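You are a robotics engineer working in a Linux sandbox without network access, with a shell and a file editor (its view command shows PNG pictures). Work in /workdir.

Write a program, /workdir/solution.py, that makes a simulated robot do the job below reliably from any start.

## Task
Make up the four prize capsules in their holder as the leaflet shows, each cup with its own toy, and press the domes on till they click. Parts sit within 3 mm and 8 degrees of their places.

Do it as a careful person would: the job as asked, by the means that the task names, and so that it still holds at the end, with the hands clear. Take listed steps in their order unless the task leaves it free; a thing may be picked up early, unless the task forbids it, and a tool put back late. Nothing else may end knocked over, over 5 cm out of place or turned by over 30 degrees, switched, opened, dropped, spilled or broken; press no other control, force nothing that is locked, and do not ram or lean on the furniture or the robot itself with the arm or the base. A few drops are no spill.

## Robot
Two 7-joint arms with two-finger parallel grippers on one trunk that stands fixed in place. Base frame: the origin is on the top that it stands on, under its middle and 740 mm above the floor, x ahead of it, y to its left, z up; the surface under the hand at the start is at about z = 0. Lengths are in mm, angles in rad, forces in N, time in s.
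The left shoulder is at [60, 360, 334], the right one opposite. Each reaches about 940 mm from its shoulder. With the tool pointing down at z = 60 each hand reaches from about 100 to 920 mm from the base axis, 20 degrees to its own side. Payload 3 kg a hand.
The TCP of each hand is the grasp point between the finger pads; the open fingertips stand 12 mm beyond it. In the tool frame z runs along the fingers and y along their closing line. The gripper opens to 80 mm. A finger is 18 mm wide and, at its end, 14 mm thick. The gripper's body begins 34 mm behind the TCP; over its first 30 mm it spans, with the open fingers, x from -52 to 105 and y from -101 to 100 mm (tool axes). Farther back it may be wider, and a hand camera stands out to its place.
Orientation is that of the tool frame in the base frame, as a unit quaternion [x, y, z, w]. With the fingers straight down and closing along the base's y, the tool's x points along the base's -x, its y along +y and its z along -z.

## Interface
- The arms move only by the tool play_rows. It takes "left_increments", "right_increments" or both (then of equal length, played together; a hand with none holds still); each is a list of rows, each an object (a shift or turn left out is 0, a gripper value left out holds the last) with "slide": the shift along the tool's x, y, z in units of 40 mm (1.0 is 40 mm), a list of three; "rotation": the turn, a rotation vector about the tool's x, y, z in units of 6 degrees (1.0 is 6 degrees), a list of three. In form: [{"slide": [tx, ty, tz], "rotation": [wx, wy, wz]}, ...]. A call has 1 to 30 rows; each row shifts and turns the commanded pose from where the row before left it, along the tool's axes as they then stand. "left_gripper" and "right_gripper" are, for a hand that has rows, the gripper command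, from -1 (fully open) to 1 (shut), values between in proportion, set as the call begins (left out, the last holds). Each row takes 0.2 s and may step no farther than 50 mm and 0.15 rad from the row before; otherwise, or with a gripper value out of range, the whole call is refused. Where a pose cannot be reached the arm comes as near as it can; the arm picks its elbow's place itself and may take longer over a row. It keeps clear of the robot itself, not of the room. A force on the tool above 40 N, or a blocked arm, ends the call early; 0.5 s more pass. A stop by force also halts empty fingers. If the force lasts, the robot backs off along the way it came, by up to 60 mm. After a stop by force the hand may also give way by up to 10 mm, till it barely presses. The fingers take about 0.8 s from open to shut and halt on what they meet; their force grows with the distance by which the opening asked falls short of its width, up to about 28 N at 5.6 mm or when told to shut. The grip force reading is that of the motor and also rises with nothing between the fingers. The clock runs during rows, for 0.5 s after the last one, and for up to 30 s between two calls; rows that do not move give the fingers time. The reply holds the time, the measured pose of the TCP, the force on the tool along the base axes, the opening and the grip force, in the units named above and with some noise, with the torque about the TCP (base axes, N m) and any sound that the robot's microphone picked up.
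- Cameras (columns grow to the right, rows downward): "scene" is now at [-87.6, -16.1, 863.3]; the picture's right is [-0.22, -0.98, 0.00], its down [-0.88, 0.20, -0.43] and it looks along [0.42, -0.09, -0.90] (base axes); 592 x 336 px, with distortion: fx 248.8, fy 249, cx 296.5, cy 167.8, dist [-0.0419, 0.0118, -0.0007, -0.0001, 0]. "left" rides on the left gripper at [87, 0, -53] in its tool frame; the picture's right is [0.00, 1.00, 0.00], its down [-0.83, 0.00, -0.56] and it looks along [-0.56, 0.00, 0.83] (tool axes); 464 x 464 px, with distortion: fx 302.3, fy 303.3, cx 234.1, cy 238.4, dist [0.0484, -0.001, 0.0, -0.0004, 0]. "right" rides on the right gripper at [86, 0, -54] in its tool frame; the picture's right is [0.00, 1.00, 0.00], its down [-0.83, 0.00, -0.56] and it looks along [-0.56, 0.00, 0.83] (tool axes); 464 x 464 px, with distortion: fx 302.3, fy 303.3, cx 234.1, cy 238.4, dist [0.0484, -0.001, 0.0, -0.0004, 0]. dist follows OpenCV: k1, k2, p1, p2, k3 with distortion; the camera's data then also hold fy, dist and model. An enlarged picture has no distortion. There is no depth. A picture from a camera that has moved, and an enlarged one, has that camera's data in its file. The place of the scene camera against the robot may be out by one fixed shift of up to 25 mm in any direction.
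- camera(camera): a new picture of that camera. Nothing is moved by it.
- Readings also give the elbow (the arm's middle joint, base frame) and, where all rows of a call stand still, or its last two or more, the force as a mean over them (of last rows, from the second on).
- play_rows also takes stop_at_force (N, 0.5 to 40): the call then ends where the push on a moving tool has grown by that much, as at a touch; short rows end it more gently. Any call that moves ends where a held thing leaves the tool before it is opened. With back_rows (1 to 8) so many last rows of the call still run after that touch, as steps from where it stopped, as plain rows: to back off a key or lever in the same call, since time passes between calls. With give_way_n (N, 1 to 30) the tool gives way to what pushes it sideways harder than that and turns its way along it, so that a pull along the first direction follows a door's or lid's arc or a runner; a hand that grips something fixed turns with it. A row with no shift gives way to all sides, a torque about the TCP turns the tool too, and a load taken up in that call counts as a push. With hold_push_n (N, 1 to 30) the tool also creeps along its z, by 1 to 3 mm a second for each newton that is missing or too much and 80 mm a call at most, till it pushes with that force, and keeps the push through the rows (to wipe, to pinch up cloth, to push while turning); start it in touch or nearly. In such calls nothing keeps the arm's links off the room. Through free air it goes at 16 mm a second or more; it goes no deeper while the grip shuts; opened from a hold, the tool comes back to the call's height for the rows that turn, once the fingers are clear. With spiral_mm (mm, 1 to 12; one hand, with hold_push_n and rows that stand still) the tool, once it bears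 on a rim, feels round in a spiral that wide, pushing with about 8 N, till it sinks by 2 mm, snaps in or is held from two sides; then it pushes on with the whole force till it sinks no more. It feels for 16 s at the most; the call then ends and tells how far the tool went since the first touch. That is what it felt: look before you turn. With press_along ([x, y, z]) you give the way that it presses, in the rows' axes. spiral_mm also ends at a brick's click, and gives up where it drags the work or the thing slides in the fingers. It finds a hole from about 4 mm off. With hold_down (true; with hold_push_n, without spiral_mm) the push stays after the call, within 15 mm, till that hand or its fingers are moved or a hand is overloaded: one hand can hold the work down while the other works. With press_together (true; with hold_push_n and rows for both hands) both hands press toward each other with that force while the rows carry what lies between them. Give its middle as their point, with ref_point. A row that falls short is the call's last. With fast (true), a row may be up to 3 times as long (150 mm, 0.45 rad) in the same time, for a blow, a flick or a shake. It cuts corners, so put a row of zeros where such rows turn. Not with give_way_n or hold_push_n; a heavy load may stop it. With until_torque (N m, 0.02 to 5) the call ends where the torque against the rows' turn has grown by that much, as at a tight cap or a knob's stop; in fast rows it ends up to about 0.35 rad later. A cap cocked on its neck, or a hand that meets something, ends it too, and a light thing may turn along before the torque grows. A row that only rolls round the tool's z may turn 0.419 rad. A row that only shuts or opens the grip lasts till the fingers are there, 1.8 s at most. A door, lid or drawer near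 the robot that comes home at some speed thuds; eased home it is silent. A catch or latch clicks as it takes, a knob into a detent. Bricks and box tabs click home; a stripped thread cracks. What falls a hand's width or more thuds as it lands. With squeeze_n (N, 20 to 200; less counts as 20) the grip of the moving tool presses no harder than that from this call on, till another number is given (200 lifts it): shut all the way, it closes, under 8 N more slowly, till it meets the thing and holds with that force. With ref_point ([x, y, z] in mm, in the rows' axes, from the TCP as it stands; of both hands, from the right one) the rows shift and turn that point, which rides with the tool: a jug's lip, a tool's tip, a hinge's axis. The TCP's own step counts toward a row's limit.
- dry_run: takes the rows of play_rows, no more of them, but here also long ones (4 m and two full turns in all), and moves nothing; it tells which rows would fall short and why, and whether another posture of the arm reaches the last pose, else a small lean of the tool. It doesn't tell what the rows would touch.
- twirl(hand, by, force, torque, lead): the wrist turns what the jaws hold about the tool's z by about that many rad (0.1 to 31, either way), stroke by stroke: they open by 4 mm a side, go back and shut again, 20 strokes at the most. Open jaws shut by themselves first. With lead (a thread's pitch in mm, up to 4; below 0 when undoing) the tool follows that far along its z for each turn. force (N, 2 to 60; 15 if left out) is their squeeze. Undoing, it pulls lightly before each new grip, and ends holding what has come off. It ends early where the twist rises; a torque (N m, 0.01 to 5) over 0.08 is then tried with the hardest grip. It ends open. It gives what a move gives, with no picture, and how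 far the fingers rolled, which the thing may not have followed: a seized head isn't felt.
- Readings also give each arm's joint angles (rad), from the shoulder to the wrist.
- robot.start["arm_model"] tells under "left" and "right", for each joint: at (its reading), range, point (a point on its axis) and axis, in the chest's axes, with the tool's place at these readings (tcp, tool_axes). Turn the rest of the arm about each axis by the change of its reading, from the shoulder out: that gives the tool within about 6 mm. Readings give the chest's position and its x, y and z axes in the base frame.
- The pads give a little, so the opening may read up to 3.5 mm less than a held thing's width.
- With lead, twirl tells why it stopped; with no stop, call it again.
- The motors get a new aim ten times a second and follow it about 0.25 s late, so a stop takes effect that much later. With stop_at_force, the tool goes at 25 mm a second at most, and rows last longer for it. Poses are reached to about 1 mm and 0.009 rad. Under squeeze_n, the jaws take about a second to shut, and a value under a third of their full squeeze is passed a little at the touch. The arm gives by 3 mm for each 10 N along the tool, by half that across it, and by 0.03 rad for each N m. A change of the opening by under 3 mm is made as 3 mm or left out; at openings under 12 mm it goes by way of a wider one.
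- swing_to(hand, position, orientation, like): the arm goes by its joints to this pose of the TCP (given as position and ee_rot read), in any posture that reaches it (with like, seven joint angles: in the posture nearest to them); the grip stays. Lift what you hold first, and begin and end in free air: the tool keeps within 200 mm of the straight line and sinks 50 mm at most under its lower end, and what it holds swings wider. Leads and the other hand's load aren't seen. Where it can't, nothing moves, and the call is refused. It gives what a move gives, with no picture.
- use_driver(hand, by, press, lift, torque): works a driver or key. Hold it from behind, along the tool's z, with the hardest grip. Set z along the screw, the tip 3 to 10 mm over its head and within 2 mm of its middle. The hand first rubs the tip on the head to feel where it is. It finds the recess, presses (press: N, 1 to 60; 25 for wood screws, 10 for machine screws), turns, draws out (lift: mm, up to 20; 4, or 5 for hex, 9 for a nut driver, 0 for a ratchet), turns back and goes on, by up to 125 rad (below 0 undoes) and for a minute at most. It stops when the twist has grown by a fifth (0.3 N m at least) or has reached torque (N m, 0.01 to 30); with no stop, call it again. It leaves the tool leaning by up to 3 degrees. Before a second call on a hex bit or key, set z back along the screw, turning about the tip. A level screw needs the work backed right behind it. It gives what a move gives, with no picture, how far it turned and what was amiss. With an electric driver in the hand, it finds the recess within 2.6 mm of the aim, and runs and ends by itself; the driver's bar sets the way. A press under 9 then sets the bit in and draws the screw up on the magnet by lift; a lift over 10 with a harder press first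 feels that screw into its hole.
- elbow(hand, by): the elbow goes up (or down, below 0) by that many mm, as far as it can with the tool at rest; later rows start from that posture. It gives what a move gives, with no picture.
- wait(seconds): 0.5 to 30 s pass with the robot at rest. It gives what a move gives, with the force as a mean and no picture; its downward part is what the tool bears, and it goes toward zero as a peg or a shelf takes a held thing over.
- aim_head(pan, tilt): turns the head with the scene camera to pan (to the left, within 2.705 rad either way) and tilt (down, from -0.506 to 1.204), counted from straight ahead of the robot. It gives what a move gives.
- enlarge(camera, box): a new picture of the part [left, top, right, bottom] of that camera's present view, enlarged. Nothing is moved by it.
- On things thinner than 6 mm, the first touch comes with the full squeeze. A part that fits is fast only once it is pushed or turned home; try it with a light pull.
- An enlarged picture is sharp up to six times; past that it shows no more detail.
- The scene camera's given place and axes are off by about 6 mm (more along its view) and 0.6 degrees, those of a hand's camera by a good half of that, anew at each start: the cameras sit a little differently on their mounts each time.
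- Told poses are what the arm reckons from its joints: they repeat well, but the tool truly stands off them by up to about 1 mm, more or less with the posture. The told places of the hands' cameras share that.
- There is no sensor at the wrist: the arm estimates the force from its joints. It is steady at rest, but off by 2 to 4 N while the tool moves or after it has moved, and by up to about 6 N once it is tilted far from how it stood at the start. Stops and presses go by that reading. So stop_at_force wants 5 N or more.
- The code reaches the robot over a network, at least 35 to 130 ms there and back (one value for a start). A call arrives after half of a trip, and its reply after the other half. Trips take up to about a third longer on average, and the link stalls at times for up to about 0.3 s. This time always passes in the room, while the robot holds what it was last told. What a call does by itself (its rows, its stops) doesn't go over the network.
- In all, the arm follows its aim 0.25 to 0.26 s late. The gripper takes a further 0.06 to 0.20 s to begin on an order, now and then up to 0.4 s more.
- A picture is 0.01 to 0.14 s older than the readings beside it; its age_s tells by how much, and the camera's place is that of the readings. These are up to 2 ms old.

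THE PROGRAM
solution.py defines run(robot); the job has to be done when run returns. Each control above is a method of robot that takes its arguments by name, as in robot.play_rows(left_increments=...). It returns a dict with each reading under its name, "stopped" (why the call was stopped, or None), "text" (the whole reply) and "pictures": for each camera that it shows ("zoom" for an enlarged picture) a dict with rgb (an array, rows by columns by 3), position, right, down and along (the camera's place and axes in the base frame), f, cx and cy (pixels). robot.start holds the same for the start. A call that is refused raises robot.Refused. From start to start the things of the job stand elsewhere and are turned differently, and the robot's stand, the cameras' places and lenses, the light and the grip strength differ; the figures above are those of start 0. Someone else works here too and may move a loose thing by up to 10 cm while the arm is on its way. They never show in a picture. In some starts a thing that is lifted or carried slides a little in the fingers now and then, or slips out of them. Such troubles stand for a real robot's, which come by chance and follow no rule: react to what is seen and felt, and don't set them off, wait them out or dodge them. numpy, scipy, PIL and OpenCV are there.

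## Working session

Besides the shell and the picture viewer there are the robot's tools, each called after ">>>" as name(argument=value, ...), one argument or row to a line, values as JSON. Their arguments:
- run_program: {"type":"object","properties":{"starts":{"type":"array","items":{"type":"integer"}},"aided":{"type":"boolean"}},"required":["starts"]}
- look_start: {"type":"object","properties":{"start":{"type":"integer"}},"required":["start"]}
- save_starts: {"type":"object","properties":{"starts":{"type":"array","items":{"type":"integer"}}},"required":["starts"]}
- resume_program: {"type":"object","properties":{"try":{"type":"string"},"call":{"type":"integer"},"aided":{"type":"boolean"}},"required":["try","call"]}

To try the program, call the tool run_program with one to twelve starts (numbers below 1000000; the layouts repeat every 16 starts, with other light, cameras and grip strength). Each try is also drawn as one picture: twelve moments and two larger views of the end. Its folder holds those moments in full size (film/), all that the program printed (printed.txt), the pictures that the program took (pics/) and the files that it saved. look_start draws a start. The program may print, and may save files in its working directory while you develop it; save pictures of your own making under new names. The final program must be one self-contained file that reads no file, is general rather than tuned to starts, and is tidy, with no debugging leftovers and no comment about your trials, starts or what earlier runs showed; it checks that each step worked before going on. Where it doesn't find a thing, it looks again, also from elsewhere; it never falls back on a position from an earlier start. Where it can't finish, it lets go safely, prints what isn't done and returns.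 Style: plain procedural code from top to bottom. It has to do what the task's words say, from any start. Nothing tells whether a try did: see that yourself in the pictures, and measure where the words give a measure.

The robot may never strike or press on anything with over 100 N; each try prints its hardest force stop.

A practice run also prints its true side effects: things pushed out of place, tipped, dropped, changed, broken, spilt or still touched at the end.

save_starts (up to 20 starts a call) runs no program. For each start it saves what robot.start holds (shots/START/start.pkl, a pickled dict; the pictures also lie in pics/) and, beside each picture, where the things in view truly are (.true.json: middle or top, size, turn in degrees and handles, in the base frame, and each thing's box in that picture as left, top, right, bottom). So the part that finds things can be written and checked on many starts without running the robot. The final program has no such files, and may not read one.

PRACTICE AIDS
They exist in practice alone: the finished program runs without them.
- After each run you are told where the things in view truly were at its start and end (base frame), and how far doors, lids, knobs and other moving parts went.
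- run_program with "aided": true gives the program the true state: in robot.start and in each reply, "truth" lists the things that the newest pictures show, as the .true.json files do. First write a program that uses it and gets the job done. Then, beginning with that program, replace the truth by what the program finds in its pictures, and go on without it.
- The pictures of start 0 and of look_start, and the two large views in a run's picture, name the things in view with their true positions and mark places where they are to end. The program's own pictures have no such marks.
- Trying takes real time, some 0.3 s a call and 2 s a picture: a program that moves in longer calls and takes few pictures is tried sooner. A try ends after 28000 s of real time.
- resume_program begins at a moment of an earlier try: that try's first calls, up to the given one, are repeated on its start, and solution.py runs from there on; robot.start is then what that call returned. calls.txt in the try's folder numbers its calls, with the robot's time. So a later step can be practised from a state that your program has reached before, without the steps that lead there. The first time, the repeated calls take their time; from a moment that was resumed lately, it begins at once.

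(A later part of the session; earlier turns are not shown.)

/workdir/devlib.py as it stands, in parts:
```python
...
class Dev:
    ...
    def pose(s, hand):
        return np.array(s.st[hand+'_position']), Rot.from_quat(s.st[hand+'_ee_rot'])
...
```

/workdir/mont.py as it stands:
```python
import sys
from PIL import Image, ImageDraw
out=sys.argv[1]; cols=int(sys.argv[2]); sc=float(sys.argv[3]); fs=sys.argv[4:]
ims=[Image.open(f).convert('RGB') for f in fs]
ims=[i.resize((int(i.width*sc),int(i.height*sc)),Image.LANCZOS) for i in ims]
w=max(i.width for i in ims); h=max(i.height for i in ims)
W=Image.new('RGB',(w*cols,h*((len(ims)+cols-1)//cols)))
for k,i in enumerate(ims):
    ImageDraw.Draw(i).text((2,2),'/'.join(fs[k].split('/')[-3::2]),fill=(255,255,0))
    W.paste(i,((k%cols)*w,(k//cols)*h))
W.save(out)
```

View /workdir/pics/m.png

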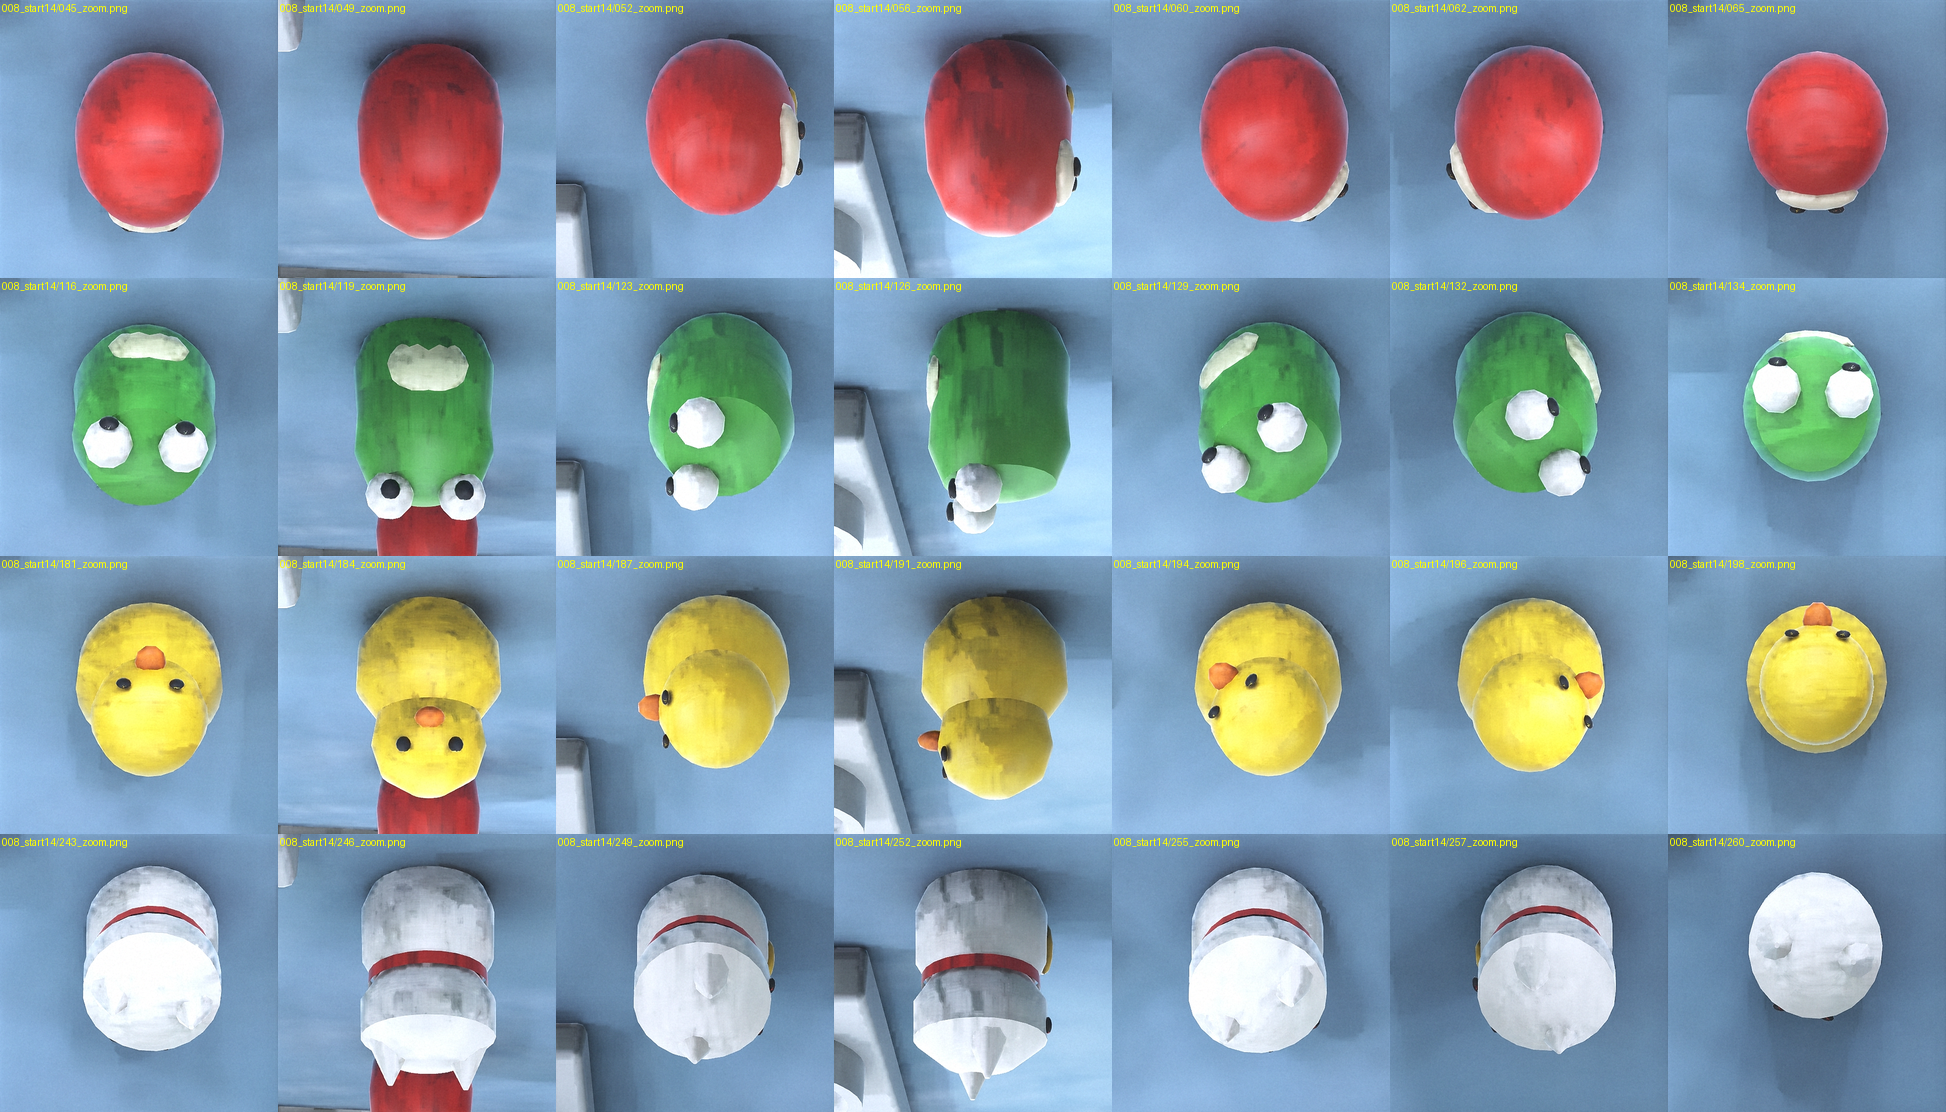

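```bash
mkdir -p /workdir/src; cd /workdir
cat > src/10_head.py <<'E'
"""Make up four prize capsules in their holder as the leaflet shows.

The head camera finds the parts and reads the leaflet. Each hand's camera is calibrated on the
holder and then measures every part before the grip, in the grip and in its place.
Lengths are in mm and angles in rad, in the base frame unless a name says otherwise.
"""
import cv2
import numpy as np
from scipy import ndimage
from scipy.optimize import least_squares
from scipy.spatial.transform import Rotation

HANDS = ("left", "right")
UP = np.array([0.0, 0.0, 1.0])
TIP = 12.0                  # the fingertips stand this far beyond the TCP

now = {}                    # the robot, its newest readings and its arm models
world = {}                  # what has been found: holder, leaflet, parts, camera corrections


class Stuck(Exception):
    """A step can't be done."""


def wrap(angle):
    return (angle + np.pi) % (2 * np.pi) - np.pi


def heading(angle):
    return np.array([np.cos(angle), np.sin(angle)])


def bearing(vector):
    return np.arctan2(vector[1], vector[0])


def at(xy, z):
    return np.array([xy[0], xy[1], z], float)


def apart(a, b):
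    """Distance of two points as seen from above."""
    return float(np.hypot(a[0] - b[0], a[1] - b[1]))


def other(hand):
    return HANDS[1 - HANDS.index(hand)]

E
cat > src/20_kin.py <<'E'

# ---------------------------------------------------------------- the arms' geometry

def pointing_down(yaw):
    """Tool orientation with the fingers down and the hand's camera looking along `yaw`."""
    return Rotation.from_euler("z", yaw) * Rotation.from_euler("y", np.pi)


def read_arm_models(start):
    chest, axes = np.array(start["chest position"]), np.array(start["chest axes"])
    for hand in HANDS:
        model = start["arm_model"][hand]
        now[hand] = {"at": np.array(model["at"]), "range": np.array(model["range"]),
                     "point": chest + np.array(model["point"]) @ axes,
                     "axis": np.array(model["axis"]) @ axes,
                     "tcp": chest + np.array(model["tcp"]) @ axes,
                     "tool": (np.array(model["tool_axes"]) @ axes).T}


def shoulder(hand):
    return now[hand]["point"][1]


def joints(hand):
    return np.array(now[hand + "_joint angles"])


def position(hand):
    return np.array(now[hand + "_position"])


def orientation(hand):
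    return Rotation.from_quat(now[hand + "_ee_rot"])


def yaw_of(hand):
    return bearing(-orientation(hand).as_matrix()[:, 0])


def forward(hand, postures):
    """For each posture: its joints' points and axes, the TCP and the tool's axes."""
    arm, postures = now[hand], np.atleast_2d(postures)
    turn, shift = np.tile(np.eye(3), (len(postures), 1, 1)), np.zeros((len(postures), 3))
    points, axes = [], []
    for point, axis, angles in zip(arm["point"], arm["axis"], (postures - arm["at"]).T):
        points.append(turn @ point + shift)
        axes.append(turn @ axis)
        turn = turn @ Rotation.from_rotvec(angles[:, None] * axis).as_matrix()
        shift = points[-1] - turn @ point
    return np.stack(points, 1), np.stack(axes, 1), turn @ arm["tcp"] + shift, turn @ arm["tool"]


def reach_down(hand, seeds, target):
    """Bend each seed, its forearm roll kept, till the tool points down at `target`."""
    postures, free = np.array(seeds, float), [0, 1, 2, 3, 5]
    for _ in range(30):
        points, axes, tcp, tool = forward(hand, postures)
        error = np.hstack([target - tcp, -300 * tool[:, :2, 2]])
        slope = np.concatenate([np.cross(axes, tcp[:, None] - points),
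                                300 * np.cross(axes, tool[:, None, :, 2])[..., :2]], 2)[:, free]
        normal = slope @ slope.transpose(0, 2, 1) + 100 * np.eye(5)
        step = np.linalg.solve(normal, slope @ error[..., None])[..., 0]
        postures[:, free] += step / np.maximum(1, np.abs(step).max(1) / 0.3)[:, None]
    return postures, (np.linalg.norm(error, axis=1) < 1.5) & (tool[:, 2, 2] < 0)


def rolled_to(hand, postures, yaws):
    """The postures with the last joint set so that the hand has these yaws."""
    postures = np.array(postures, float)
    _, axes, _, tool = forward(hand, postures)
    turn = (yaws - bearing(-tool[:, :, 0].T)) * np.sign(axes[:, 6, 2])
    middle = now[hand]["range"][6].mean()
    postures[:, 6] = middle + wrap(postures[:, 6] + turn - middle)
    return postures


def joint_margin(hand, postures):
    limits = now[hand]["range"]
    return np.minimum(postures - limits[:, 0], limits[:, 1] - postures)


def plain_posture(hand, direction):
    """Elbow up and wrist straight, with the arm turned to `direction`."""
    return np.array([direction * np.sign(now[hand]["axis"][0][2]), 0.2, 0, 2.3, 0, 0.64, 0])


def parked_posture(hand, facing):
    """The hand high at its own side and the shoulder's housing turned to `facing`."""
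    aside = 0.5 * np.sign(shoulder(hand)[1])
    sense = np.sign(now[hand]["axis"][0][2])
    facing = aside + wrap(2 * (facing - aside)) / 2
    posture = [sense * facing, 0, sense * (aside - facing), 1.85, 0, np.pi - 1.85, 0]
    return rolled_to(hand, [posture], aside)[0]


# ---------------------------------------------------------------- clearance

MAST = np.array([[-10.0, 0.0, z, 50.0] for z in range(0, 900, 40)])
PALM = ([[0, y, z, 31] for y in (-74, -37, 0, 37, 74) for z in (-64, -90)]
        + [[-32, 0, -66, 26], [87, 0, -56, 24], [55, 0, -80, 18], [0, 0, -135, 45]])


def hand_balls(tcp, tool, gap):
    """Balls (x, y, z, radius) that cover the hand, for each of its poses."""
    fingers = [[x, side * (gap / 2 + out), z, radius] for side in (-1, 1)
               for x, out, z, radius in ((-3, 7, 4, 8), (3, 7, 4, 8), (0, 15, -18, 14))]
    balls = np.array(fingers + PALM, float)
    middles = tcp[:, None] + balls[:, :3] @ tool.transpose(0, 2, 1)
    return np.concatenate([middles, np.broadcast_to(balls[:, 3:], (len(tcp), len(balls), 1))], 2)


def arm_balls(hand, postures):
    """Balls that cover the arm's stand, its upper arm and its forearm, for each posture."""
    points, axes, tcp, tool = forward(hand, postures)
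    top, elbow, wrist = points[:, 1], points[:, 3], points[:, 5]
    foot, back = top * [1, 1, 0], tcp - 245 * tool[:, :, 2]
    stand = [(foot + 40 * UP, foot + 100 * UP, 80), (foot + 150 * UP, top, 62),
             (top - 72 * axes[:, 1], top + 72 * axes[:, 1], 58)]
    upper = [(top, points[:, 2], 60), (elbow - 58 * axes[:, 3], elbow + 58 * axes[:, 3], 55)]
    lower = [(elbow, wrist, 58), (wrist - 55 * axes[:, 5], wrist + 55 * axes[:, 5], 48),
             (back, tcp - 160 * tool[:, :, 2], 46)]

    def strung(rods):
        return np.stack([np.column_stack([a + share * (b - a), np.full(len(a), radius)])
                         for a, b, radius in rods for share in np.linspace(0, 1, 5)], 1)

    return strung(stand), strung(upper), strung(lower)


def between(balls, others):
    """The least gap between two sets of balls, for each pose."""
    middles = np.linalg.norm(balls[:, :, None, :3] - others[:, None, :, :3], axis=3)
    return (middles - balls[:, :, None, 3] - others[:, None, :, 3]).min((1, 2))


def robot_clearance(hand, postures, idle_posture):
    """How far the arm stays from the mast, its own stand and the other arm."""
    stand, upper, lower = arm_balls(hand, postures)
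    palm = hand_balls(*forward(hand, postures)[2:], 80)
    idle = np.concatenate([*arm_balls(other(hand), idle_posture), MAST[None],
                           hand_balls(*forward(other(hand), idle_posture)[2:], 80)], 1)
    return np.minimum(between(np.concatenate([upper, lower, palm], 1), idle),
                      between(np.concatenate([lower[:, 3:], palm], 1), stand))


def leaflet_clearance(balls):
    if "leaflet" not in world:
        return np.full(len(balls), np.inf)
    foot, across, upward = world["leaflet"]
    offset = balls[..., :3] - foot
    outside = np.maximum.reduce([offset @ np.cross(across, upward), offset[..., 2] - SHEET[1] * upward[2],
                                 np.abs(offset @ across) - SHEET[0] / 2])
    return (outside - balls[..., 3]).min(1)


def post_clearance(balls, posts):
    """How far the balls stay from upright cylinders (x, y, radius, height)."""
    if not len(posts):
        return np.full(len(balls), np.inf)
    posts = np.array(posts, float)
    beside = np.linalg.norm(balls[:, :, None, :2] - posts[:, :2], axis=3) - posts[:, 2]
    above = balls[:, :, None, 2] - posts[:, 3]
    return (np.hypot(np.maximum(beside, 0), np.maximum(above, 0)) - balls[:, :, None, 3]).min((1, 2))


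def ways_to(hand, spot, low, high, yaws, gap, posts):
    """Ways for a hand to come down on `spot` from TCP height `high` to `low`, best first."""
    direction = bearing(spot - shoulder(hand)[:2])
    seeds = [plain_posture(hand, direction) + [-swivel, 0, swivel, 0, roll, 0, 0]
             for roll in (0, -0.6, 0.6, -1.2, 1.2, -1.7, 1.7, -2.1, 2.1, -2.5, 2.5) for swivel in (0, -0.7, 0.7)]
    tops, top_ok = reach_down(hand, seeds, at(spot, high))
    bottoms, bottom_ok = reach_down(hand, tops, at(spot, low))
    margin = np.minimum(joint_margin(hand, tops), joint_margin(hand, bottoms))[:, :6].min(1)
    elbow = np.minimum(forward(hand, tops)[0][:, 3, 2], forward(hand, bottoms)[0][:, 3, 2])
    cost = (np.abs(tops[:, 4]) + 0.3 * np.abs(tops[:, 2]) + 2 * np.abs(tops - bottoms).max(1)
            + 12 * np.maximum(0, 0.2 - margin) + 3 * np.maximum(0, 0.2 - tops[:, 5])
            + 2 * np.maximum(0, 1.1 - tops[:, 3]))
    usable = np.flatnonzero(top_ok & bottom_ok & (margin > 0.03) & (elbow > 350))
    kept = []
    for index in usable[np.argsort(cost[usable])]:
        if len(kept) < 6 and all(np.abs(tops[index] - tops[k]).max() > 0.2 for k in kept):
            kept.append(index)
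    facing = bearing(spot - shoulder(other(hand))[:2])
    idle = parked_posture(other(hand), facing)
    ways = []
    for index in kept:
        top, bottom = (rolled_to(hand, np.tile(q[index], (len(yaws), 1)), yaws) for q in (tops, bottoms))
        roll = np.minimum(joint_margin(hand, top), joint_margin(hand, bottom))[:, 6]
        own = np.minimum(robot_clearance(hand, top, idle), robot_clearance(hand, bottom, idle))
        balls = hand_balls(*forward(hand, bottom)[2:], gap)
        sheet, things = leaflet_clearance(balls), post_clearance(balls, posts)
        total = (cost[index] + 3 * np.maximum(0, 0.6 - roll) + 0.06 * np.maximum(0, 45 - own)
                 + 0.05 * np.maximum(0, 40 - sheet) + 0.25 * np.maximum(0, 10 - things))
        fits = (roll > 0.15) & (np.abs(top[:, 6] - bottom[:, 6]) < 2) & (own > -10) & (sheet > 5) & (things > 0)
        ways += [{"hand": hand, "yaw": yaws[k], "posture": top[k], "facing": facing, "cost": total[k],
                  "own": own[k], "things": things[k]} for k in np.flatnonzero(fits)]
    return sorted(ways, key=lambda way: way["cost"])

E
cat > t_kin.py <<'E'
import json,pickle,time
exec(open('src/10_head.py').read()+open('src/20_kin.py').read())
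SHEET=(420,297)
for i in range(16):
    s=pickle.load(open(f'shots/{i}/start.pkl','rb')); read_arm_models(s)
    T=json.load(open(f'shots/{i}/pics/000_scene.true.json'))['things']
    l=[t for t in T if t['name']=='capsule leaflet'][0]; a=np.radians(l['yaw']); ac=at(heading(a),0); back=at(heading(a+np.pi/2),0)
    world['leaflet']=(at(l['centre'],0)-96*back,ac,back*0.45+UP*0.893)
    P=[t for t in T if 'leaflet' not in t['name']]
    for t in P:
        posts=[[*u['centre'][:2],u['size'][0]/2,u['size'][2]] for u in P if u is not t]
        low,gap=(24,68) if 'cup' in t['name'] else (13.5,68) if 'dome' in t['name'] else (33,42)
        t0=time.time()
        W=[ways_to(h,np.array(t['centre'][:2]),low,95,np.radians(np.arange(-180,180,15)),gap,posts) for h in HANDS]
        b=min([w[0] for w in W if w],key=lambda w:w['cost'],default=None)
        if b is None or b['cost']>2.3: print(i,t['name'][-12:],t['centre'][:2],[len(w) for w in W], b and (b['hand'],round(b['cost'],1),round(np.degrees(b['yaw'])),np.round(b['posture'],2).tolist(),round(b['own']),round(b['things'])))
print(time.time()-t0, forward('right',parked_posture('right',0.38))[2:], parked_posture('right',0.38), forward('left',parked_posture('left',-0.38))[2:], parked_posture('left',-0.38))
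E
python3 t_kin.py
```

```text
0  capsule cup [82.0, 184.0] [19, 37] ('right', np.float64(2.6), 75, [0.34, 0.99, 1.22, 2.14, -1.2, 1.0, 0.96], 37, 103)
0 capsule dome [216.0, -342.0] [21, 0] ('left', np.float64(2.5), -150, [0.89, 0.94, 0.61, 1.44, -0.6, 0.96, -0.96], 21, 28)
0 capsule dome [82.0, -117.0] [20, 19] ('left', np.float64(4.2), -180, [0.19, 0.87, 1.26, 2.37, -1.2, 0.9, -0.83], 15, 21)
0 capsule dome [193.0, -434.0] [0, 0] None
1 capsule dome [284.0, -431.0] [0, 41] ('right', np.float64(6.8), -180, [-1.34, 0.24, 1.22, 2.75, 2.5, -0.38, 0.48], 73, 30)
2 capsule dome [262.0, -409.0] [0, 41] ('right', np.float64(7.9), -135, [1.0, 0.2, -1.45, 2.84, -2.5, -0.34, -1.85], 38, 63)
3 toy chick [282.0, -512.0] [0, 61] ('right', np.float64(6.6), -180, [0.26, 0.29, -1.03, 2.64, -2.5, -0.43, -1.35], 116, 137)
3 toy frog [93.0, 215.0] [0, 16] ('right', np.float64(3.0), 75, [0.82, 0.59, 0.68, 2.09, -0.6, 0.67, 0.61], 16, 75)
4  capsule cup [175.0, 261.0] [0, 26] ('right', np.float64(2.8), 165, [0.78, 0.71, 0.65, 1.87, -0.6, 0.77, -1.12], 18, 141)
5 toy chick [194.0, -335.0] [12, 0] ('left', np.float64(3.5), 165, [0.9, 0.9, 0.62, 1.5, -0.6, 0.93, -1.71], 2, 20)
6  capsule cup [150.0, 227.0] [0, 33] ('right', np.float64(2.3), 150, [0.76, 0.62, 0.67, 2.02, -0.6, 0.7, -0.81], 27, 24)
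6 capsule dome [115.0, -72.0] [35, 36] ('left', np.float64(2.8), 120, [0.0, 0.79, 1.3, 2.51, -1.2, 0.82, -1.94], 42, 36)
7  capsule cup [283.0, 445.0] [40, 0] ('left', np.float64(6.7), -180, [0.64, 0.24, -1.19, 2.74, -2.5, -0.38, -1.15], 78, 110)
7 toy frog [90.0, -152.0] [41, 21] ('left', np.float64(3.1), -165, [0.25, 0.93, 1.24, 2.25, -1.2, 0.95, -0.61], 28, 60)
7 capsule dome [340.0, -482.0] [0, 123] ('right', np.float64(6.8), -180, [-2.32, 0.55, 1.58, 2.91, -1.2, 0.59, -2.75], 30, 115)
9 toy doll [87.0, 92.0] [24, 12] ('right', np.float64(3.8), -165, [0.11, 0.82, 1.28, 2.45, -1.2, 0.85, -1.1], 19, 47)
9 toy cat [140.0, 227.0] [0, 25] ('right', np.float64(2.5), 90, [1.44, 0.49, -0.0, 2.06, 0.0, 0.59, -0.14], 9, 53)
9 capsule dome [311.0, -425.0] [0, 42] ('right', np.float64(6.8), -180, [-1.15, 0.28, 1.08, 2.67, 2.5, -0.41, 0.51], 104, 24)
10  capsule cup [320.0, 425.0] [42, 0] ('left', np.float64(6.7), -180, [0.62, 0.29, -1.04, 2.64, -2.5, -0.42, -1.0], 115, 108)
11  capsule cup [44.0, 148.0] [0, 21] ('right', np.float64(5.2), -180, [0.33, 0.93, 1.24, 2.27, -1.2, 0.95, -0.77], -5, 55)
12  capsule cup [110.0, 47.0] [44, 20] ('left', np.float64(3.6), -135, [1.41, -0.08, 0.0, 2.98, 0.0, 0.24, -0.94], 24, 31)
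13  capsule cup [81.0, 93.0] [12, 12] ('right', np.float64(4.2), -165, [0.13, 0.82, 1.28, 2.45, -1.2, 0.85, -1.08], 15, 55)
13  capsule cup [246.0, 430.0] [41, 0] ('left', np.float64(9.1), 165, [0.96, 0.2, -1.55, 2.87, -2.5, -0.33, -1.46], 26, 71)
13 capsule dome [153.0, -53.0] [62, 82] ('right', np.float64(2.3), -180, [1.28, -0.07, 0.0, 2.97, 0.0, 0.24, -1.86], 51, 15)
14  capsule cup [69.0, 217.0] [0, 13] ('right', np.float64(3.4), 120, [0.87, 0.59, 0.68, 2.09, -0.6, 0.67, -0.14], 10, 31)
14 capsule dome [275.0, -467.0] [0, 41] ('right', np.float64(6.8), -180, [-1.46, 0.24, 1.19, 2.73, 2.5, -0.39, 0.32], 80, 78)
15  capsule cup [189.0, 278.0] [0, 26] ('right', np.float64(2.6), 120, [0.8, 0.75, 0.64, 1.78, -0.6, 0.81, -0.36], 20, 43)
15 capsule dome [248.0, -392.0] [42, 41] ('left', np.float64(2.8), -180, [0.99, 1.13, 0.6, 1.04, -0.6, 1.13, -1.59], 19, 25)
0.08467531204223633 (array([[ 553.81607186, -629.41642766,  416.62572018]]), array([[[-8.77582992e-01,  4.79425777e-01, -7.10905253e-05],
        [ 4.79425774e-01,  8.77582979e-01, -1.22266376e-04],
        [ 3.86019989e-06, -1.41291537e-04, -1.00000000e+00]]])) [ 3.80000000e-01  0.00000000e+00 -8.80000000e-01  1.85000000e+00
  0.00000000e+00  1.29159265e+00  4.67229652e-04] (array([[553.28994496, 629.80715206, 416.63090832]]), array([[[-8.77582719e-01, -4.79425470e-01,  4.87237260e-05],
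        [-4.79425624e-01,  8.77582856e-01,  1.04187190e-05],
        [-4.76540271e-05, -1.41361832e-05, -1.00000020e+00]]])) [ 3.80000000e-01  0.00000000e+00 -8.80000000e-01  1.85000000e+00
  0.00000000e+00  1.29159265e+00 -3.63540532e-04]
```

```bash
cd /workdir; cat > t_kin2.py <<'E'
import json,pickle,time
exec(open('src/10_head.py').read()+open('src/20_kin.py').read())
s=pickle.load(open(f'shots/0/start.pkl','rb')); read_arm_models(s)
rng=np.random.default_rng(0)
for hand,spot in (('right',[193,-434]),('right',[230,-434]),('left',[193,-434])):
  for z in (13.5,50,75,95):
    lim=now[hand]['range']; S=rng.uniform(lim[:,0],lim[:,1],(1500,7))
    q,ok=reach_down(hand,S,at(spot,z)); q[:,[0,2,4]]=wrap(q[:,[0,2,4]])
    m=joint_margin(hand,q)[:,:6].min(1); ok&=m>0; e=forward(hand,q)[0][:,3,2]
    idx=np.flatnonzero(ok); idx=idx[np.argsort(-m[idx])][:3]
    print(hand,spot,z,ok.sum(),[(np.round(q[k,:6],2).tolist(),round(m[k],2),round(e[k])) for k in idx])
E
python3 t_kin2.py
```

```text
right [193, -434] 13.5 26 [([-0.14, 0.31, -0.11, 2.91, 2.73, 0.08], np.float64(0.13), 609), ([-0.14, 0.31, -0.11, 2.91, 2.73, 0.09], np.float64(0.13), 609), ([-0.13, 0.31, -0.12, 2.91, 2.71, 0.09], np.float64(0.13), 610)]
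right [193, -434] 50 13 [([-0.55, 0.14, -0.16, 2.94, -2.77, -0.06], np.float64(0.09), 635), ([-0.46, 0.14, 0.18, 2.95, 2.7, -0.06], np.float64(0.09), 636), ([-0.45, 0.14, 0.19, 2.96, 2.67, -0.06], np.float64(0.08), 636)]
right [193, -434] 75 40 [([-1.52, 0.06, 1.19, 2.96, 2.78, -0.17], np.float64(0.08), 647), ([0.55, 0.07, -1.26, 2.96, -2.75, -0.17], np.float64(0.07), 648), ([0.56, 0.07, -1.27, 2.96, -2.74, -0.17], np.float64(0.07), 648)]
right [193, -434] 95 43 [([0.58, -0.11, -0.92, 2.97, 2.79, -0.26], np.float64(0.07), 654), ([-1.6, -0.11, 0.92, 2.97, -2.78, -0.26], np.float64(0.07), 654), ([-1.59, -0.11, 0.91, 2.97, -2.79, -0.26], np.float64(0.07), 654)]
right [230, -434] 13.5 50 [([-0.16, 0.33, -0.02, 2.82, 2.65, 0.02], np.float64(0.21), 606), ([-0.71, 0.33, 0.04, 2.83, -2.59, 0.03], np.float64(0.2), 606), ([-0.66, 0.33, 0.02, 2.82, -2.66, 0.02], np.float64(0.2), 606)]
right [230, -434] 50 69 [([-0.5, 0.19, 0.29, 2.85, 2.67, -0.12], np.float64(0.18), 630), ([-0.5, 0.19, 0.29, 2.86, 2.67, -0.12], np.float64(0.18), 630), ([-0.51, 0.19, 0.31, 2.86, 2.63, -0.12], np.float64(0.18), 630)]
right [230, -434] 75 84 [([2.04, -0.12, -2.27, 2.87, 2.69, -0.21], np.float64(0.17), 641), ([-1.1, 0.12, 0.87, 2.87, 2.69, -0.22], np.float64(0.17), 641), ([0.28, 0.12, -0.88, 2.87, -2.69, -0.21], np.float64(0.17), 641)]
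right [230, -434] 95 82 [([-1.83, 0.13, 1.6, 2.88, 2.69, -0.3], np.float64(0.16), 648), ([-1.83, 0.13, 1.6, 2.88, 2.68, -0.3], np.float64(0.16), 648), ([-1.84, 0.13, 1.61, 2.88, 2.67, -0.3], np.float64(0.16), 648)]
left [193, -434] 13.5 0 []
left [193, -434] 50 0 []
left [193, -434] 75 410 [([1.38, 1.35, 0.08, 0.53, -0.08, 1.26], np.float64(0.38), 322), ([1.39, 1.35, 0.05, 0.53, -0.05, 1.26], np.float64(0.37), 322), ([1.4, 1.36, 0.01, 0.52, -0.01, 1.26], np.float64(0.37), 321)]
left [193, -434] 95 399 [([1.42, 1.29, -0.03, 0.6, 0.03, 1.26], np.float64(0.44), 342), ([1.41, 1.29, -0.02, 0.6, 0.02, 1.26], np.float64(0.44), 342), ([1.42, 1.29, -0.06, 0.59, 0.06, 1.26], np.float64(0.44), 342)]
```

```bash
cd /workdir; sed -i 's/for roll in (0, -0.6, 0.6, -1.2, 1.2, -1.7, 1.7, -2.1, 2.1, -2.5, 2.5) for swivel in (0, -0.7, 0.7)\]/for roll in (0, -0.6, 0.6, -1.2, 1.2, -1.7, 1.7, -2.1, 2.1, -2.5, 2.5, -2.75, 2.75)\n             for swivel in (0, -0.7, 0.7)]/' src/20_kin.py
cat > src/30_move.py <<'E'

# ---------------------------------------------------------------- moving

def call(name, **arguments):
    """Use one of the robot's controls and keep its readings."""
    reply = getattr(now["robot"], name)(**arguments)
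    now.update({key: value for key, value in reply.items() if key != "pictures"})
    return reply


def take_aim_from_readings(hand):
    now[hand]["aim"] = (position(hand), orientation(hand))


def rows_between(start, end, pace):
    """Rows along the straight line between two poses, none longer than `pace`."""
    shift, turn = end[0] - start[0], (start[1].inv() * end[1]).as_rotvec()
    count = int(np.ceil(max(np.linalg.norm(shift) / pace, np.linalg.norm(turn) / 0.14, 1e-6)))
    return [{"slide": ((start[1] * Rotation.from_rotvec(turn * k / count)).inv().apply(shift) / count / 40).tolist(),
             "rotation": (turn / count / np.radians(6)).tolist()} for k in range(count)]


def move(hand, *targets, yaw=None, pace=25.0, **options):
    """Go through the targets in straight lines. Tells whether the hand got to the last."""
    pose, rows = now[hand]["aim"], []
    for target in targets:
        goal = (np.array(target, float), pose[1] if yaw is None else pointing_down(yaw))
        rows += rows_between(pose, goal, pace)
        pose = goal
    for first in range(0, len(rows), 29):
        reply = call("play_rows", **{hand + "_increments": rows[first:first + 29] + [{}]}, **options)
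        now["snaps"] += "snap" in reply["text"] or "click" in reply["text"]
        if reply["stopped"] or "out of reach" in reply["text"]:
            take_aim_from_readings(hand)
            return False
    now[hand]["aim"] = pose
    return True


def set_fingers(hand, gap, **options):
    call("play_rows", **{hand + "_increments": [{}] * 7, hand + "_gripper": 1 - gap / 40}, **options)
    return now[hand + "_finger_gap"]


def path_clearance(hand, start, end):
    """How far a swing between two postures stays from the robot and from all on the table."""
    postures = np.linspace(start, end, 16)
    tcp, tool = forward(hand, postures)[2:]
    balls = hand_balls(tcp, tool, 80)
    stray = np.linalg.norm(np.cross(tcp - tcp[0], tcp[-1] - tcp[0]), axis=1) / (np.linalg.norm(tcp[-1] - tcp[0]) + 1)
    lowest = (balls[..., 2] - balls[..., 3]).min(1)
    own = robot_clearance(hand, postures, joints(other(hand)))
    sheet = leaflet_clearance(balls)
    return min(own.min() - min(15, own[0] - 3, own[-1] - 3), sheet.min() - min(25, sheet[0] - 3, sheet[-1] - 3),
               lowest.min() - min(lowest[0], lowest[-1], 100) + 6, 150 - stray.max())


def swing(hand, posture, target=None, yaw=None):
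    """One swing by the joints to a posture. Tells whether the robot took it."""
    _, _, tcp, tool = forward(hand, posture)
    target = tcp[0] if target is None else target
    turned = Rotation.from_matrix(tool[0]) if yaw is None else pointing_down(yaw)
    try:
        reply = call("swing_to", hand=hand, position=target.tolist(), orientation=turned.as_quat().tolist(),
                     like=posture.tolist())
    except now["robot"].Refused as refusal:
        trace("refused", refusal)
        return False
    trace("swing", hand, np.round(target), np.round(posture, 2), joints(hand), reply["stopped"])
    if reply["stopped"] or np.linalg.norm(position(hand) - target) > 4:
        take_aim_from_readings(hand)
        return False
    now[hand]["aim"] = (target, turned)
    return True


def waypoints(hand, start, end):
    """Postures to swing through, as few as leave the way clear."""
    ends = forward(hand, [start, end])[2]
    directions = [bearing(tcp - shoulder(hand)) for tcp in ends]
    height = max(ends[:, 2].min(), 110)
    vias = []
    for share, rise, radius in [(share, rise, radius) for rise in (15, 90) for radius in (400, 520)
                                for share in (0, 0.5, 1)]:
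        direction = directions[0] + share * wrap(directions[1] - directions[0])
        spot = shoulder(hand)[:2] + radius * heading(direction)
        posture = reach_down(hand, [plain_posture(hand, direction)], at(spot, height + rise))[0][0]
        posture[6] = start[6] + share * (end[6] - start[6])
        vias.append(posture)
    routes = [[]] + [[via] for via in vias] + [[a, b] for a in vias[::3] for b in vias[2::3]]
    best = None
    for route in routes:
        stops = [start] + route + [end]
        clear = min(path_clearance(hand, a, b) for a, b in zip(stops, stops[1:]))
        if best is None or clear > best[0]:
            best = (clear, route)
        if clear > 0:
            break
    trace("route", round(best[0], 1), len(best[1]))
    return best[1] if best[0] > -15 else None


def travel(hand, posture, target=None, yaw=None):
    route = waypoints(hand, joints(hand), posture)
    return route is not None and all(swing(hand, via) for via in route) and swing(hand, posture, target, yaw)


def park(hand, facing):
    posture = parked_posture(hand, facing)
    if np.abs(joints(hand) - posture).max() > 0.25 and not travel(hand, posture):
        raise Stuck(f"the {hand} arm can't get out of the way")


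def take_way(way, target):
    """Get the other arm out of the way, and bring the hand to `target` in the way's posture."""
    hand = way["hand"]
    idle = joints(other(hand))
    if position(other(hand))[2] < 300 or robot_clearance(hand, way["posture"], idle)[0] < min(60, way["own"]):
        park(other(hand), way["facing"])
    return travel(hand, way["posture"], target, way["yaw"])

E
cat > src/dev_trace.py <<'E'

def trace(*a):
    print(f"[{now.get('t', 0):.0f}]", *a)

E
cat > e7.py <<'E'
SHEET=(420,297)
import pickle
def run(robot):
    now.update(robot.start, robot=robot, snaps=0); read_arm_models(robot.start)
    T=robot.start['truth']
    l=[t for t in T if t['name']=='capsule leaflet'][0]; a=np.radians(l['yaw']); ac=at(heading(a),0); back=at(heading(a+np.pi/2),0)
    world['leaflet']=(at(l['centre'],0)-96*back,ac,back*0.45+UP*0.893)
    for h in HANDS: take_aim_from_readings(h)
    for h in HANDS: move(h, at(position(h),390))
    for h in HANDS: park(h, -0.38*np.sign(shoulder(h)[1]))
    print(call('aim_head',pan=0,tilt=1.1)['text'][-100:]); T=call('camera',camera='scene')['truth']
    P=[t for t in T if 'leaflet' not in t['name']]
    for t in P:
        posts=[[*u['centre'][:2],u['size'][0]/2,u['size'][2]] for u in P if u is not t]
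        low,gap=(24,68) if 'cup' in t['name'] else (13.5,68) if 'dome' in t['name'] else (33,42)
        spot=np.array(t['centre'][:2])
        W=sorted(sum([ways_to(h,spot,low,90,np.radians(np.arange(-180,180,15)),gap,posts) for h in HANDS],[]),key=lambda w:w['cost'])
        print('##',t['name'],spot,len(W))
        if not W or W[0]['cost']<1.5: continue
        for w in W[:6]:
            h=w['hand']
            if not take_way(w,at(spot,90)): print('no way'); continue
            r=robot.dry_run(**{h+'_increments':rows_between(now[h]['aim'],(at(spot,low),now[h]['aim'][1]),10)+rows_between((at(spot,low),now[h]['aim'][1]),now[h]['aim'],10)})
            print('DRY',h,round(w['cost'],1),round(w['own']),r['text'][:200])
            if 'every' in r['text']:
                set_fingers(h,gap)
                print(move(h,at(spot,low),pace=10),position(h),joints(h),now[h+'_ee_rot']); 
                print(move(h,at(spot,90),pace=10),position(h),joints(h)); break
    # fine positioning
    for h,spot in (('left',[340,90]),('right',[340,-150]),('left',[340,-150])):
        w=ways_to(h,np.array(spot),45,90,np.array([0.]),60,[])[0]; take_way(w,at(spot,90))
        print('TRK',position(h)-now[h]['aim'][0])
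        move(h,at(spot,60),pace=10); print('TRK',position(h)-now[h]['aim'][0])
        for d in ([.3,0],[.3,0],[-.3,0],[0,.3],[0,.3],[0,-.3],[0,0],[0,0]):
            a=now[h]['aim'][0]+[*d,0]; move(h,a+3*UP,a); print('  hop',d,np.round(position(h)-at(spot,60),1))
        for k in range(6):
            a=now[h]['aim'][0]-1.5*UP; move(h,a,pace=0.5); print('  slow',np.round(position(h)-at(spot,60),1))
        move(h,at(spot,100))
    w=ways_to('left',np.array([250,100]),150,150,np.array([np.radians(-160)]),60,[])[0]; take_way(w,at([250,100],150))
    pickle.dump(call('enlarge',camera='left',box=[0,0,463,463])['pictures']['zoom'],open('mast.pkl','wb'))
E
cat > mk.sh <<'E'
#!/bin/bash
cat src/[0-8]*.py src/dev_trace.py "$@" > solution.py; python3 -m py_compile solution.py
E
chmod +x mk.sh; ./mk.sh e7.py
```

```text
(no output)
```

>>> run_program(
  starts=[0],
  aided=true,
)

```text
start 0: the program ran to its end; ended at 145 s after 88 calls; force stops 0; side effects: none; picture: runs/009_start0/film.png
truly, at the start (base frame, mm): pink capsule cup middle [82.0, 184.0, 13.0], turned 34.0 degrees; toy doll middle [198.0, -45.0, 16.0], turned 23.0 degrees; blue capsule cup middle [312.0, 185.0, 13.0], turned 163.0 degrees; toy cat middle [306.0, 258.0, 18.0], turned 11.0 degrees; orange capsule cup middle [229.0, 289.0, 13.0], turned -108.0 degrees; toy chick middle [118.0, -204.0, 16.0], turned 118.0 degrees; purple capsule cup middle [391.0, 300.0, 13.0], turned -136.0 degrees; toy frog middle [197.0, 8.0, 15.0], turned 126.0 degrees; clear capsule dome middle [216.0, -342.0, 16.0], turned 37.0 degrees; clear capsule dome middle [400.0, -273.0, 16.0], turned 149.0 degrees; clear capsule dome middle [82.0, -117.0, 16.0], turned 34.0 degrees; clear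 capsule dome middle [193.0, -434.0, 16.0], turned -82.0 degrees; capsule leaflet middle [575.0, 34.0, 133.0], turned -83.0 degrees; gift box leaflet middle [851.0, 280.0, 133.0], turned 90.0 degrees
truly, at the end (base frame, mm): pink capsule cup middle [82.0, 184.0, 13.0], turned 34.0 degrees; toy doll middle [198.0, -45.0, 16.0], turned 23.0 degrees; blue capsule cup middle [312.0, 185.0, 13.0], turned 163.0 degrees; toy chick middle [118.0, -204.0, 16.0], turned 118.0 degrees; toy frog middle [197.0, 8.0, 15.0], turned 126.0 degrees; clear capsule dome middle [216.0, -342.0, 16.0], turned 37.0 degrees; clear capsule dome middle [400.0, -273.0, 16.0], turned 149.0 degrees; clear capsule dome middle [82.0, -117.0, 16.0], turned 34.0 degrees; capsule leaflet middle [619.0, 70.0, 133.0], turned -94.0 degrees
1
no way
[59] route 6.0 0
[64] swing left [340.  90.  90.] [0.77 0.09 0.   2.76 0.   0.29 0.77] [7.570e-01 9.300e-02 1.000e-02 2.759e+00 2.000e-03 2.860e-01 7.660e-01] None
TRK [-0.2 -0.1  0.1]
TRK [ 0.2  0.1 -0.5]
  hop [0.3, 0] [-0.1  0.2  0.6]
  hop [0.3, 0] [0.7 0.4 0.1]
  hop [-0.3, 0] [ 0.7  0.5 -0.4]
  hop [0, 0.3] [ 0.6  0.1 -0.4]
  hop [0, 0.3] [ 0.5  0.3 -0.2]
  hop [0, -0.3] [0.4 0.3 0. ]
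  hop [0, 0] [0.5 0.3 0. ]
  hop [0, 0] [ 0.4  0.4 -0.2]
  slow [ 0.5  0.7 -1. ]
  slow [ 0.7  0.8 -3.4]
  slow [ 0.7  0.7 -4.3]
  slow [ 0.5  0.8 -6.6]
  slow [ 0.5  0.7 -7.5]
  slow [ 0.6  0.6 -8.3]
[84] route 3.0 1
[86] swing left [575. 292. 125.] [0.13 0.26 0.   2.33 0.   0.55 0.38] [ 0.138  0.262 -0.007  2.335  0.009  0.541  0.374] None
[89] swing left [553. 630. 417.] [ 1.07  0.   -1.57  1.85  0.    1.29 -0.  ] [ 1.009  0.014 -1.517  1.848  0.016  1.293 -0.012] None
[89] route 6.0 0
[92] swing right [ 340. -150.   90.] [0.64 0.02 0.   2.88 0.   0.25 0.64] [5.060e-01 1.400e-02 1.360e-01 2.878e+00 2.000e-03 2.480e-01 6.410e-01] None
TRK [ 0.2 -0.4  0.1]
TRK [ 0.3  0.3 -0.5]
  hop [0.3, 0] [0.4 0.2 0.3]
  hop [0.3, 0] [0.4 0.2 0.4]
  hop [-0.3, 0] [0.4 0.3 0.1]
  hop [0, 0.3] [ 0.5  0.3 -0.1]
  hop [0, 0.3] [ 0.6  0.4 -0.1]
  hop [0, -0.3] [ 0.5  0.4 -0.1]
  hop [0, 0] [0.6 0.5 0.2]
  hop [0, 0] [-0.1  0.6  0.1]
  slow [ 0.7  0.7 -1.1]
  slow [ 0.6  0.4 -2.6]
  slow [ 0.3  0.3 -4.8]
  slow [ 0.3  0.4 -5.9]
  slow [ 0.2  0.4 -7.9]
  slow [ 0.4  0.4 -8.9]
[112] route 6.0 0
[115] swing right [ 554. -629.  417.] [ 0.64  0.   -1.14  1.85  0.    1.29  0.  ] [-0.007  0.    -0.489  1.85  -0.002  1.29   0.   ] None
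[115] route 3.6 1
[118] swing left [444. 248. 200.] [ 0.28 -0.22 -0.    2.7   0.    0.66  0.53] [ 0.279 -0.22   0.003  2.705  0.     0.653  0.529] None
[120] swing left [ 340. -150.   90.] [1.07 0.48 0.   2.1  0.   0.57 1.07] [ 1.066  0.48   0.003  2.093 -0.005  0.574  1.072] None
TRK [-0.8 -0.9 -0.3]
TRK [-0.1 -0.4 -0.3]
  hop [0.3, 0] [-0.2 -0.4  0.4]
  hop [0.3, 0] [ 0.2 -0.5  0. ]
  hop [-0.3, 0] [ 0.3 -0.5  0.1]
  hop [0, 0.3] [ 0.6  0.6 -0.4]
  hop [0, 0.3] [0.4 0.6 0.2]
  hop [0, -0.3] [ 0.4  0.5 -0.1]
  hop [0, 0] [ 0.5  0.5 -0.1]
  hop [0, 0] [0.6 0.4 0.1]
  slow [ 0.7  0.2 -1.8]
  slow [ 0.6  0.4 -2.7]
  slow [ 0.8  0.3 -5. ]
  slow [ 0.7  0.2 -6. ]
  slow [ 0.8  0.2 -6.7]
  slow [ 0.9  0.5 -9.2]
[140] route 6.0 0
[145] swing left [250. 100. 150.] [ 0.94 -0.3  -0.    2.97  0.    0.48 -1.85] [ 0.942 -0.304 -0.005  2.971 -0.007  0.473 -1.852] None
```

```bash
cd /workdir; grep -v "hop\|slow\|TRK" runs/009_start0/printed.txt | sed 's/  */ /g' | cut -c1-230 | head -70
```

```text
[4] route 88.2 0
[6] swing left [553. 630. 417.] [ 0.38 0. -0.88 1.85 0. 1.29 -0. ] [ 0.218 0. -0.719 1.85 -0.003 1.293 0.002] None
[6] route 58.7 0
[8] swing right [ 554. -629. 417.] [ 0.38 0. -0.88 1.85 0. 1.29 0. ] [-0.035 0. -0.466 1.85 0. 1.293 0. ] None
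1, 334.0]
chest axes: [[1.0, 0.0, 0.0], [0.0, 1.0, 0.0], [0.0, 0.0, 1.0]]
head pan, tilt: [0.0, 1.1]
## pink capsule cup [ 82. 184.] 94
[9] route 150.0 0
[13] swing left [553. 630. 417.] [-1.7 0. 1.2 1.85 0. 1.29 -0. ] [ 0.22 -0.002 -0.717 1.85 -0.005 1.292 0.003] None
[13] route -49.6 1
no way
[13] route 150.0 0
[17] swing left [553. 630. 417.] [-1.7 0. 1.2 1.85 0. 1.29 -0. ] [ 0.22 -0.002 -0.717 1.85 -0.005 1.292 0.003] None
[17] route -47.3 1
no way
[17] route 150.0 0
[21] swing left [553. 630. 417.] [-1.7 0. 1.2 1.85 0. 1.29 -0. ] [ 0.22 -0.002 -0.717 1.85 -0.005 1.292 0.003] None
[21] route -44.8 1
no way
[21] route 150.0 0
[25] swing left [553. 630. 417.] [-1.7 0. 1.2 1.85 0. 1.29 -0. ] [ 0.22 -0.002 -0.717 1.85 -0.005 1.292 0.003] None
[25] route -42.7 1
no way
[25] route 150.0 0
[29] swing left [553. 630. 417.] [-1.7 0. 1.2 1.85 0. 1.29 -0. ] [ 0.22 -0.002 -0.717 1.85 -0.005 1.292 0.003] None
[29] route -51.7 1
no way
[29] route 150.0 0
[33] swing left [553. 630. 417.] [-1.7 0. 1.2 1.85 0. 1.29 -0. ] [ 0.22 -0.002 -0.717 1.85 -0.005 1.292 0.003] None
[33] route -45.4 1
no way
## toy doll [198. -45.] 205
## blue capsule cup [312. 185.] 186
## toy cat [306. 258.] 184
## orange capsule cup [229. 289.] 144
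## toy chick [ 118. -204.] 95
[33] route 149.9 0
[38] swing right [ 554. -629. 417.] [-1.93 0. 1.43 1.85 0. 1.29 0. ] [-0.035 0.002 -0.464 1.847 0. 1.293 0. ] None
[38] route 3.0 1
[40] swing left [414. 174. 200.] [ 0.49 -0.22 -0. 2.7 0. 0.66 -0.24] [ 0.501 -0.222 -0.016 2.705 -0.005 0.654 -0.232] None
[40] refused it found no way there; nothing moved
no way
[40] route 150.0 0
[44] swing right [ 554. -629. 417.] [-1.93 0. 1.43 1.85 0. 1.29 0. ] [-0.035 0. -0.464 1.85 0. 1.292 0.002] None
[44] route 3.0 0
[44] refused it found no way there; nothing moved
no way
[44] route 150.0 0
[48] swing right [ 554. -629. 417.] [-1.93 0. 1.43 1.85 0. 1.29 0. ] [-0.035 0. -0.464 1.85 0. 1.292 0.002] None
[48] route 3.0 0
[48] refused it found no way there; nothing moved
no way
[48] route 150.0 0
[52] swing right [ 554. -629. 417.] [-1.93 0. 1.43 1.85 0. 1.29 0. ] [-0.035 0. -0.464 1.85 0. 1.292 0.002] None
[52] route 3.0 0
[52] refused it found no way there; nothing moved
no way
[52] route 150.0 0
[55] swing right [ 554. -629. 417.] [-1.93 0. 1.43 1.85 0. 1.29 0. ] [-0.035 0. -0.464 1.85 0. 1.292 0.002] None
[55] route 3.0 0
[55] refused it found no way there; nothing moved
no way
[55] route 150.0 0
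[59] swing right [ 554. -629. 417.] [-1.93 0. 1.43 1.85 0. 1.29 0. ] [-0.035 0. -0.464 1.85 0. 1.292 0.002] None
[59] route 3.0 0
[59] refused it found no way there; nothing moved
no way
## purple capsule cup [391. 300.] 163
## toy frog [197. 8.] 227
```

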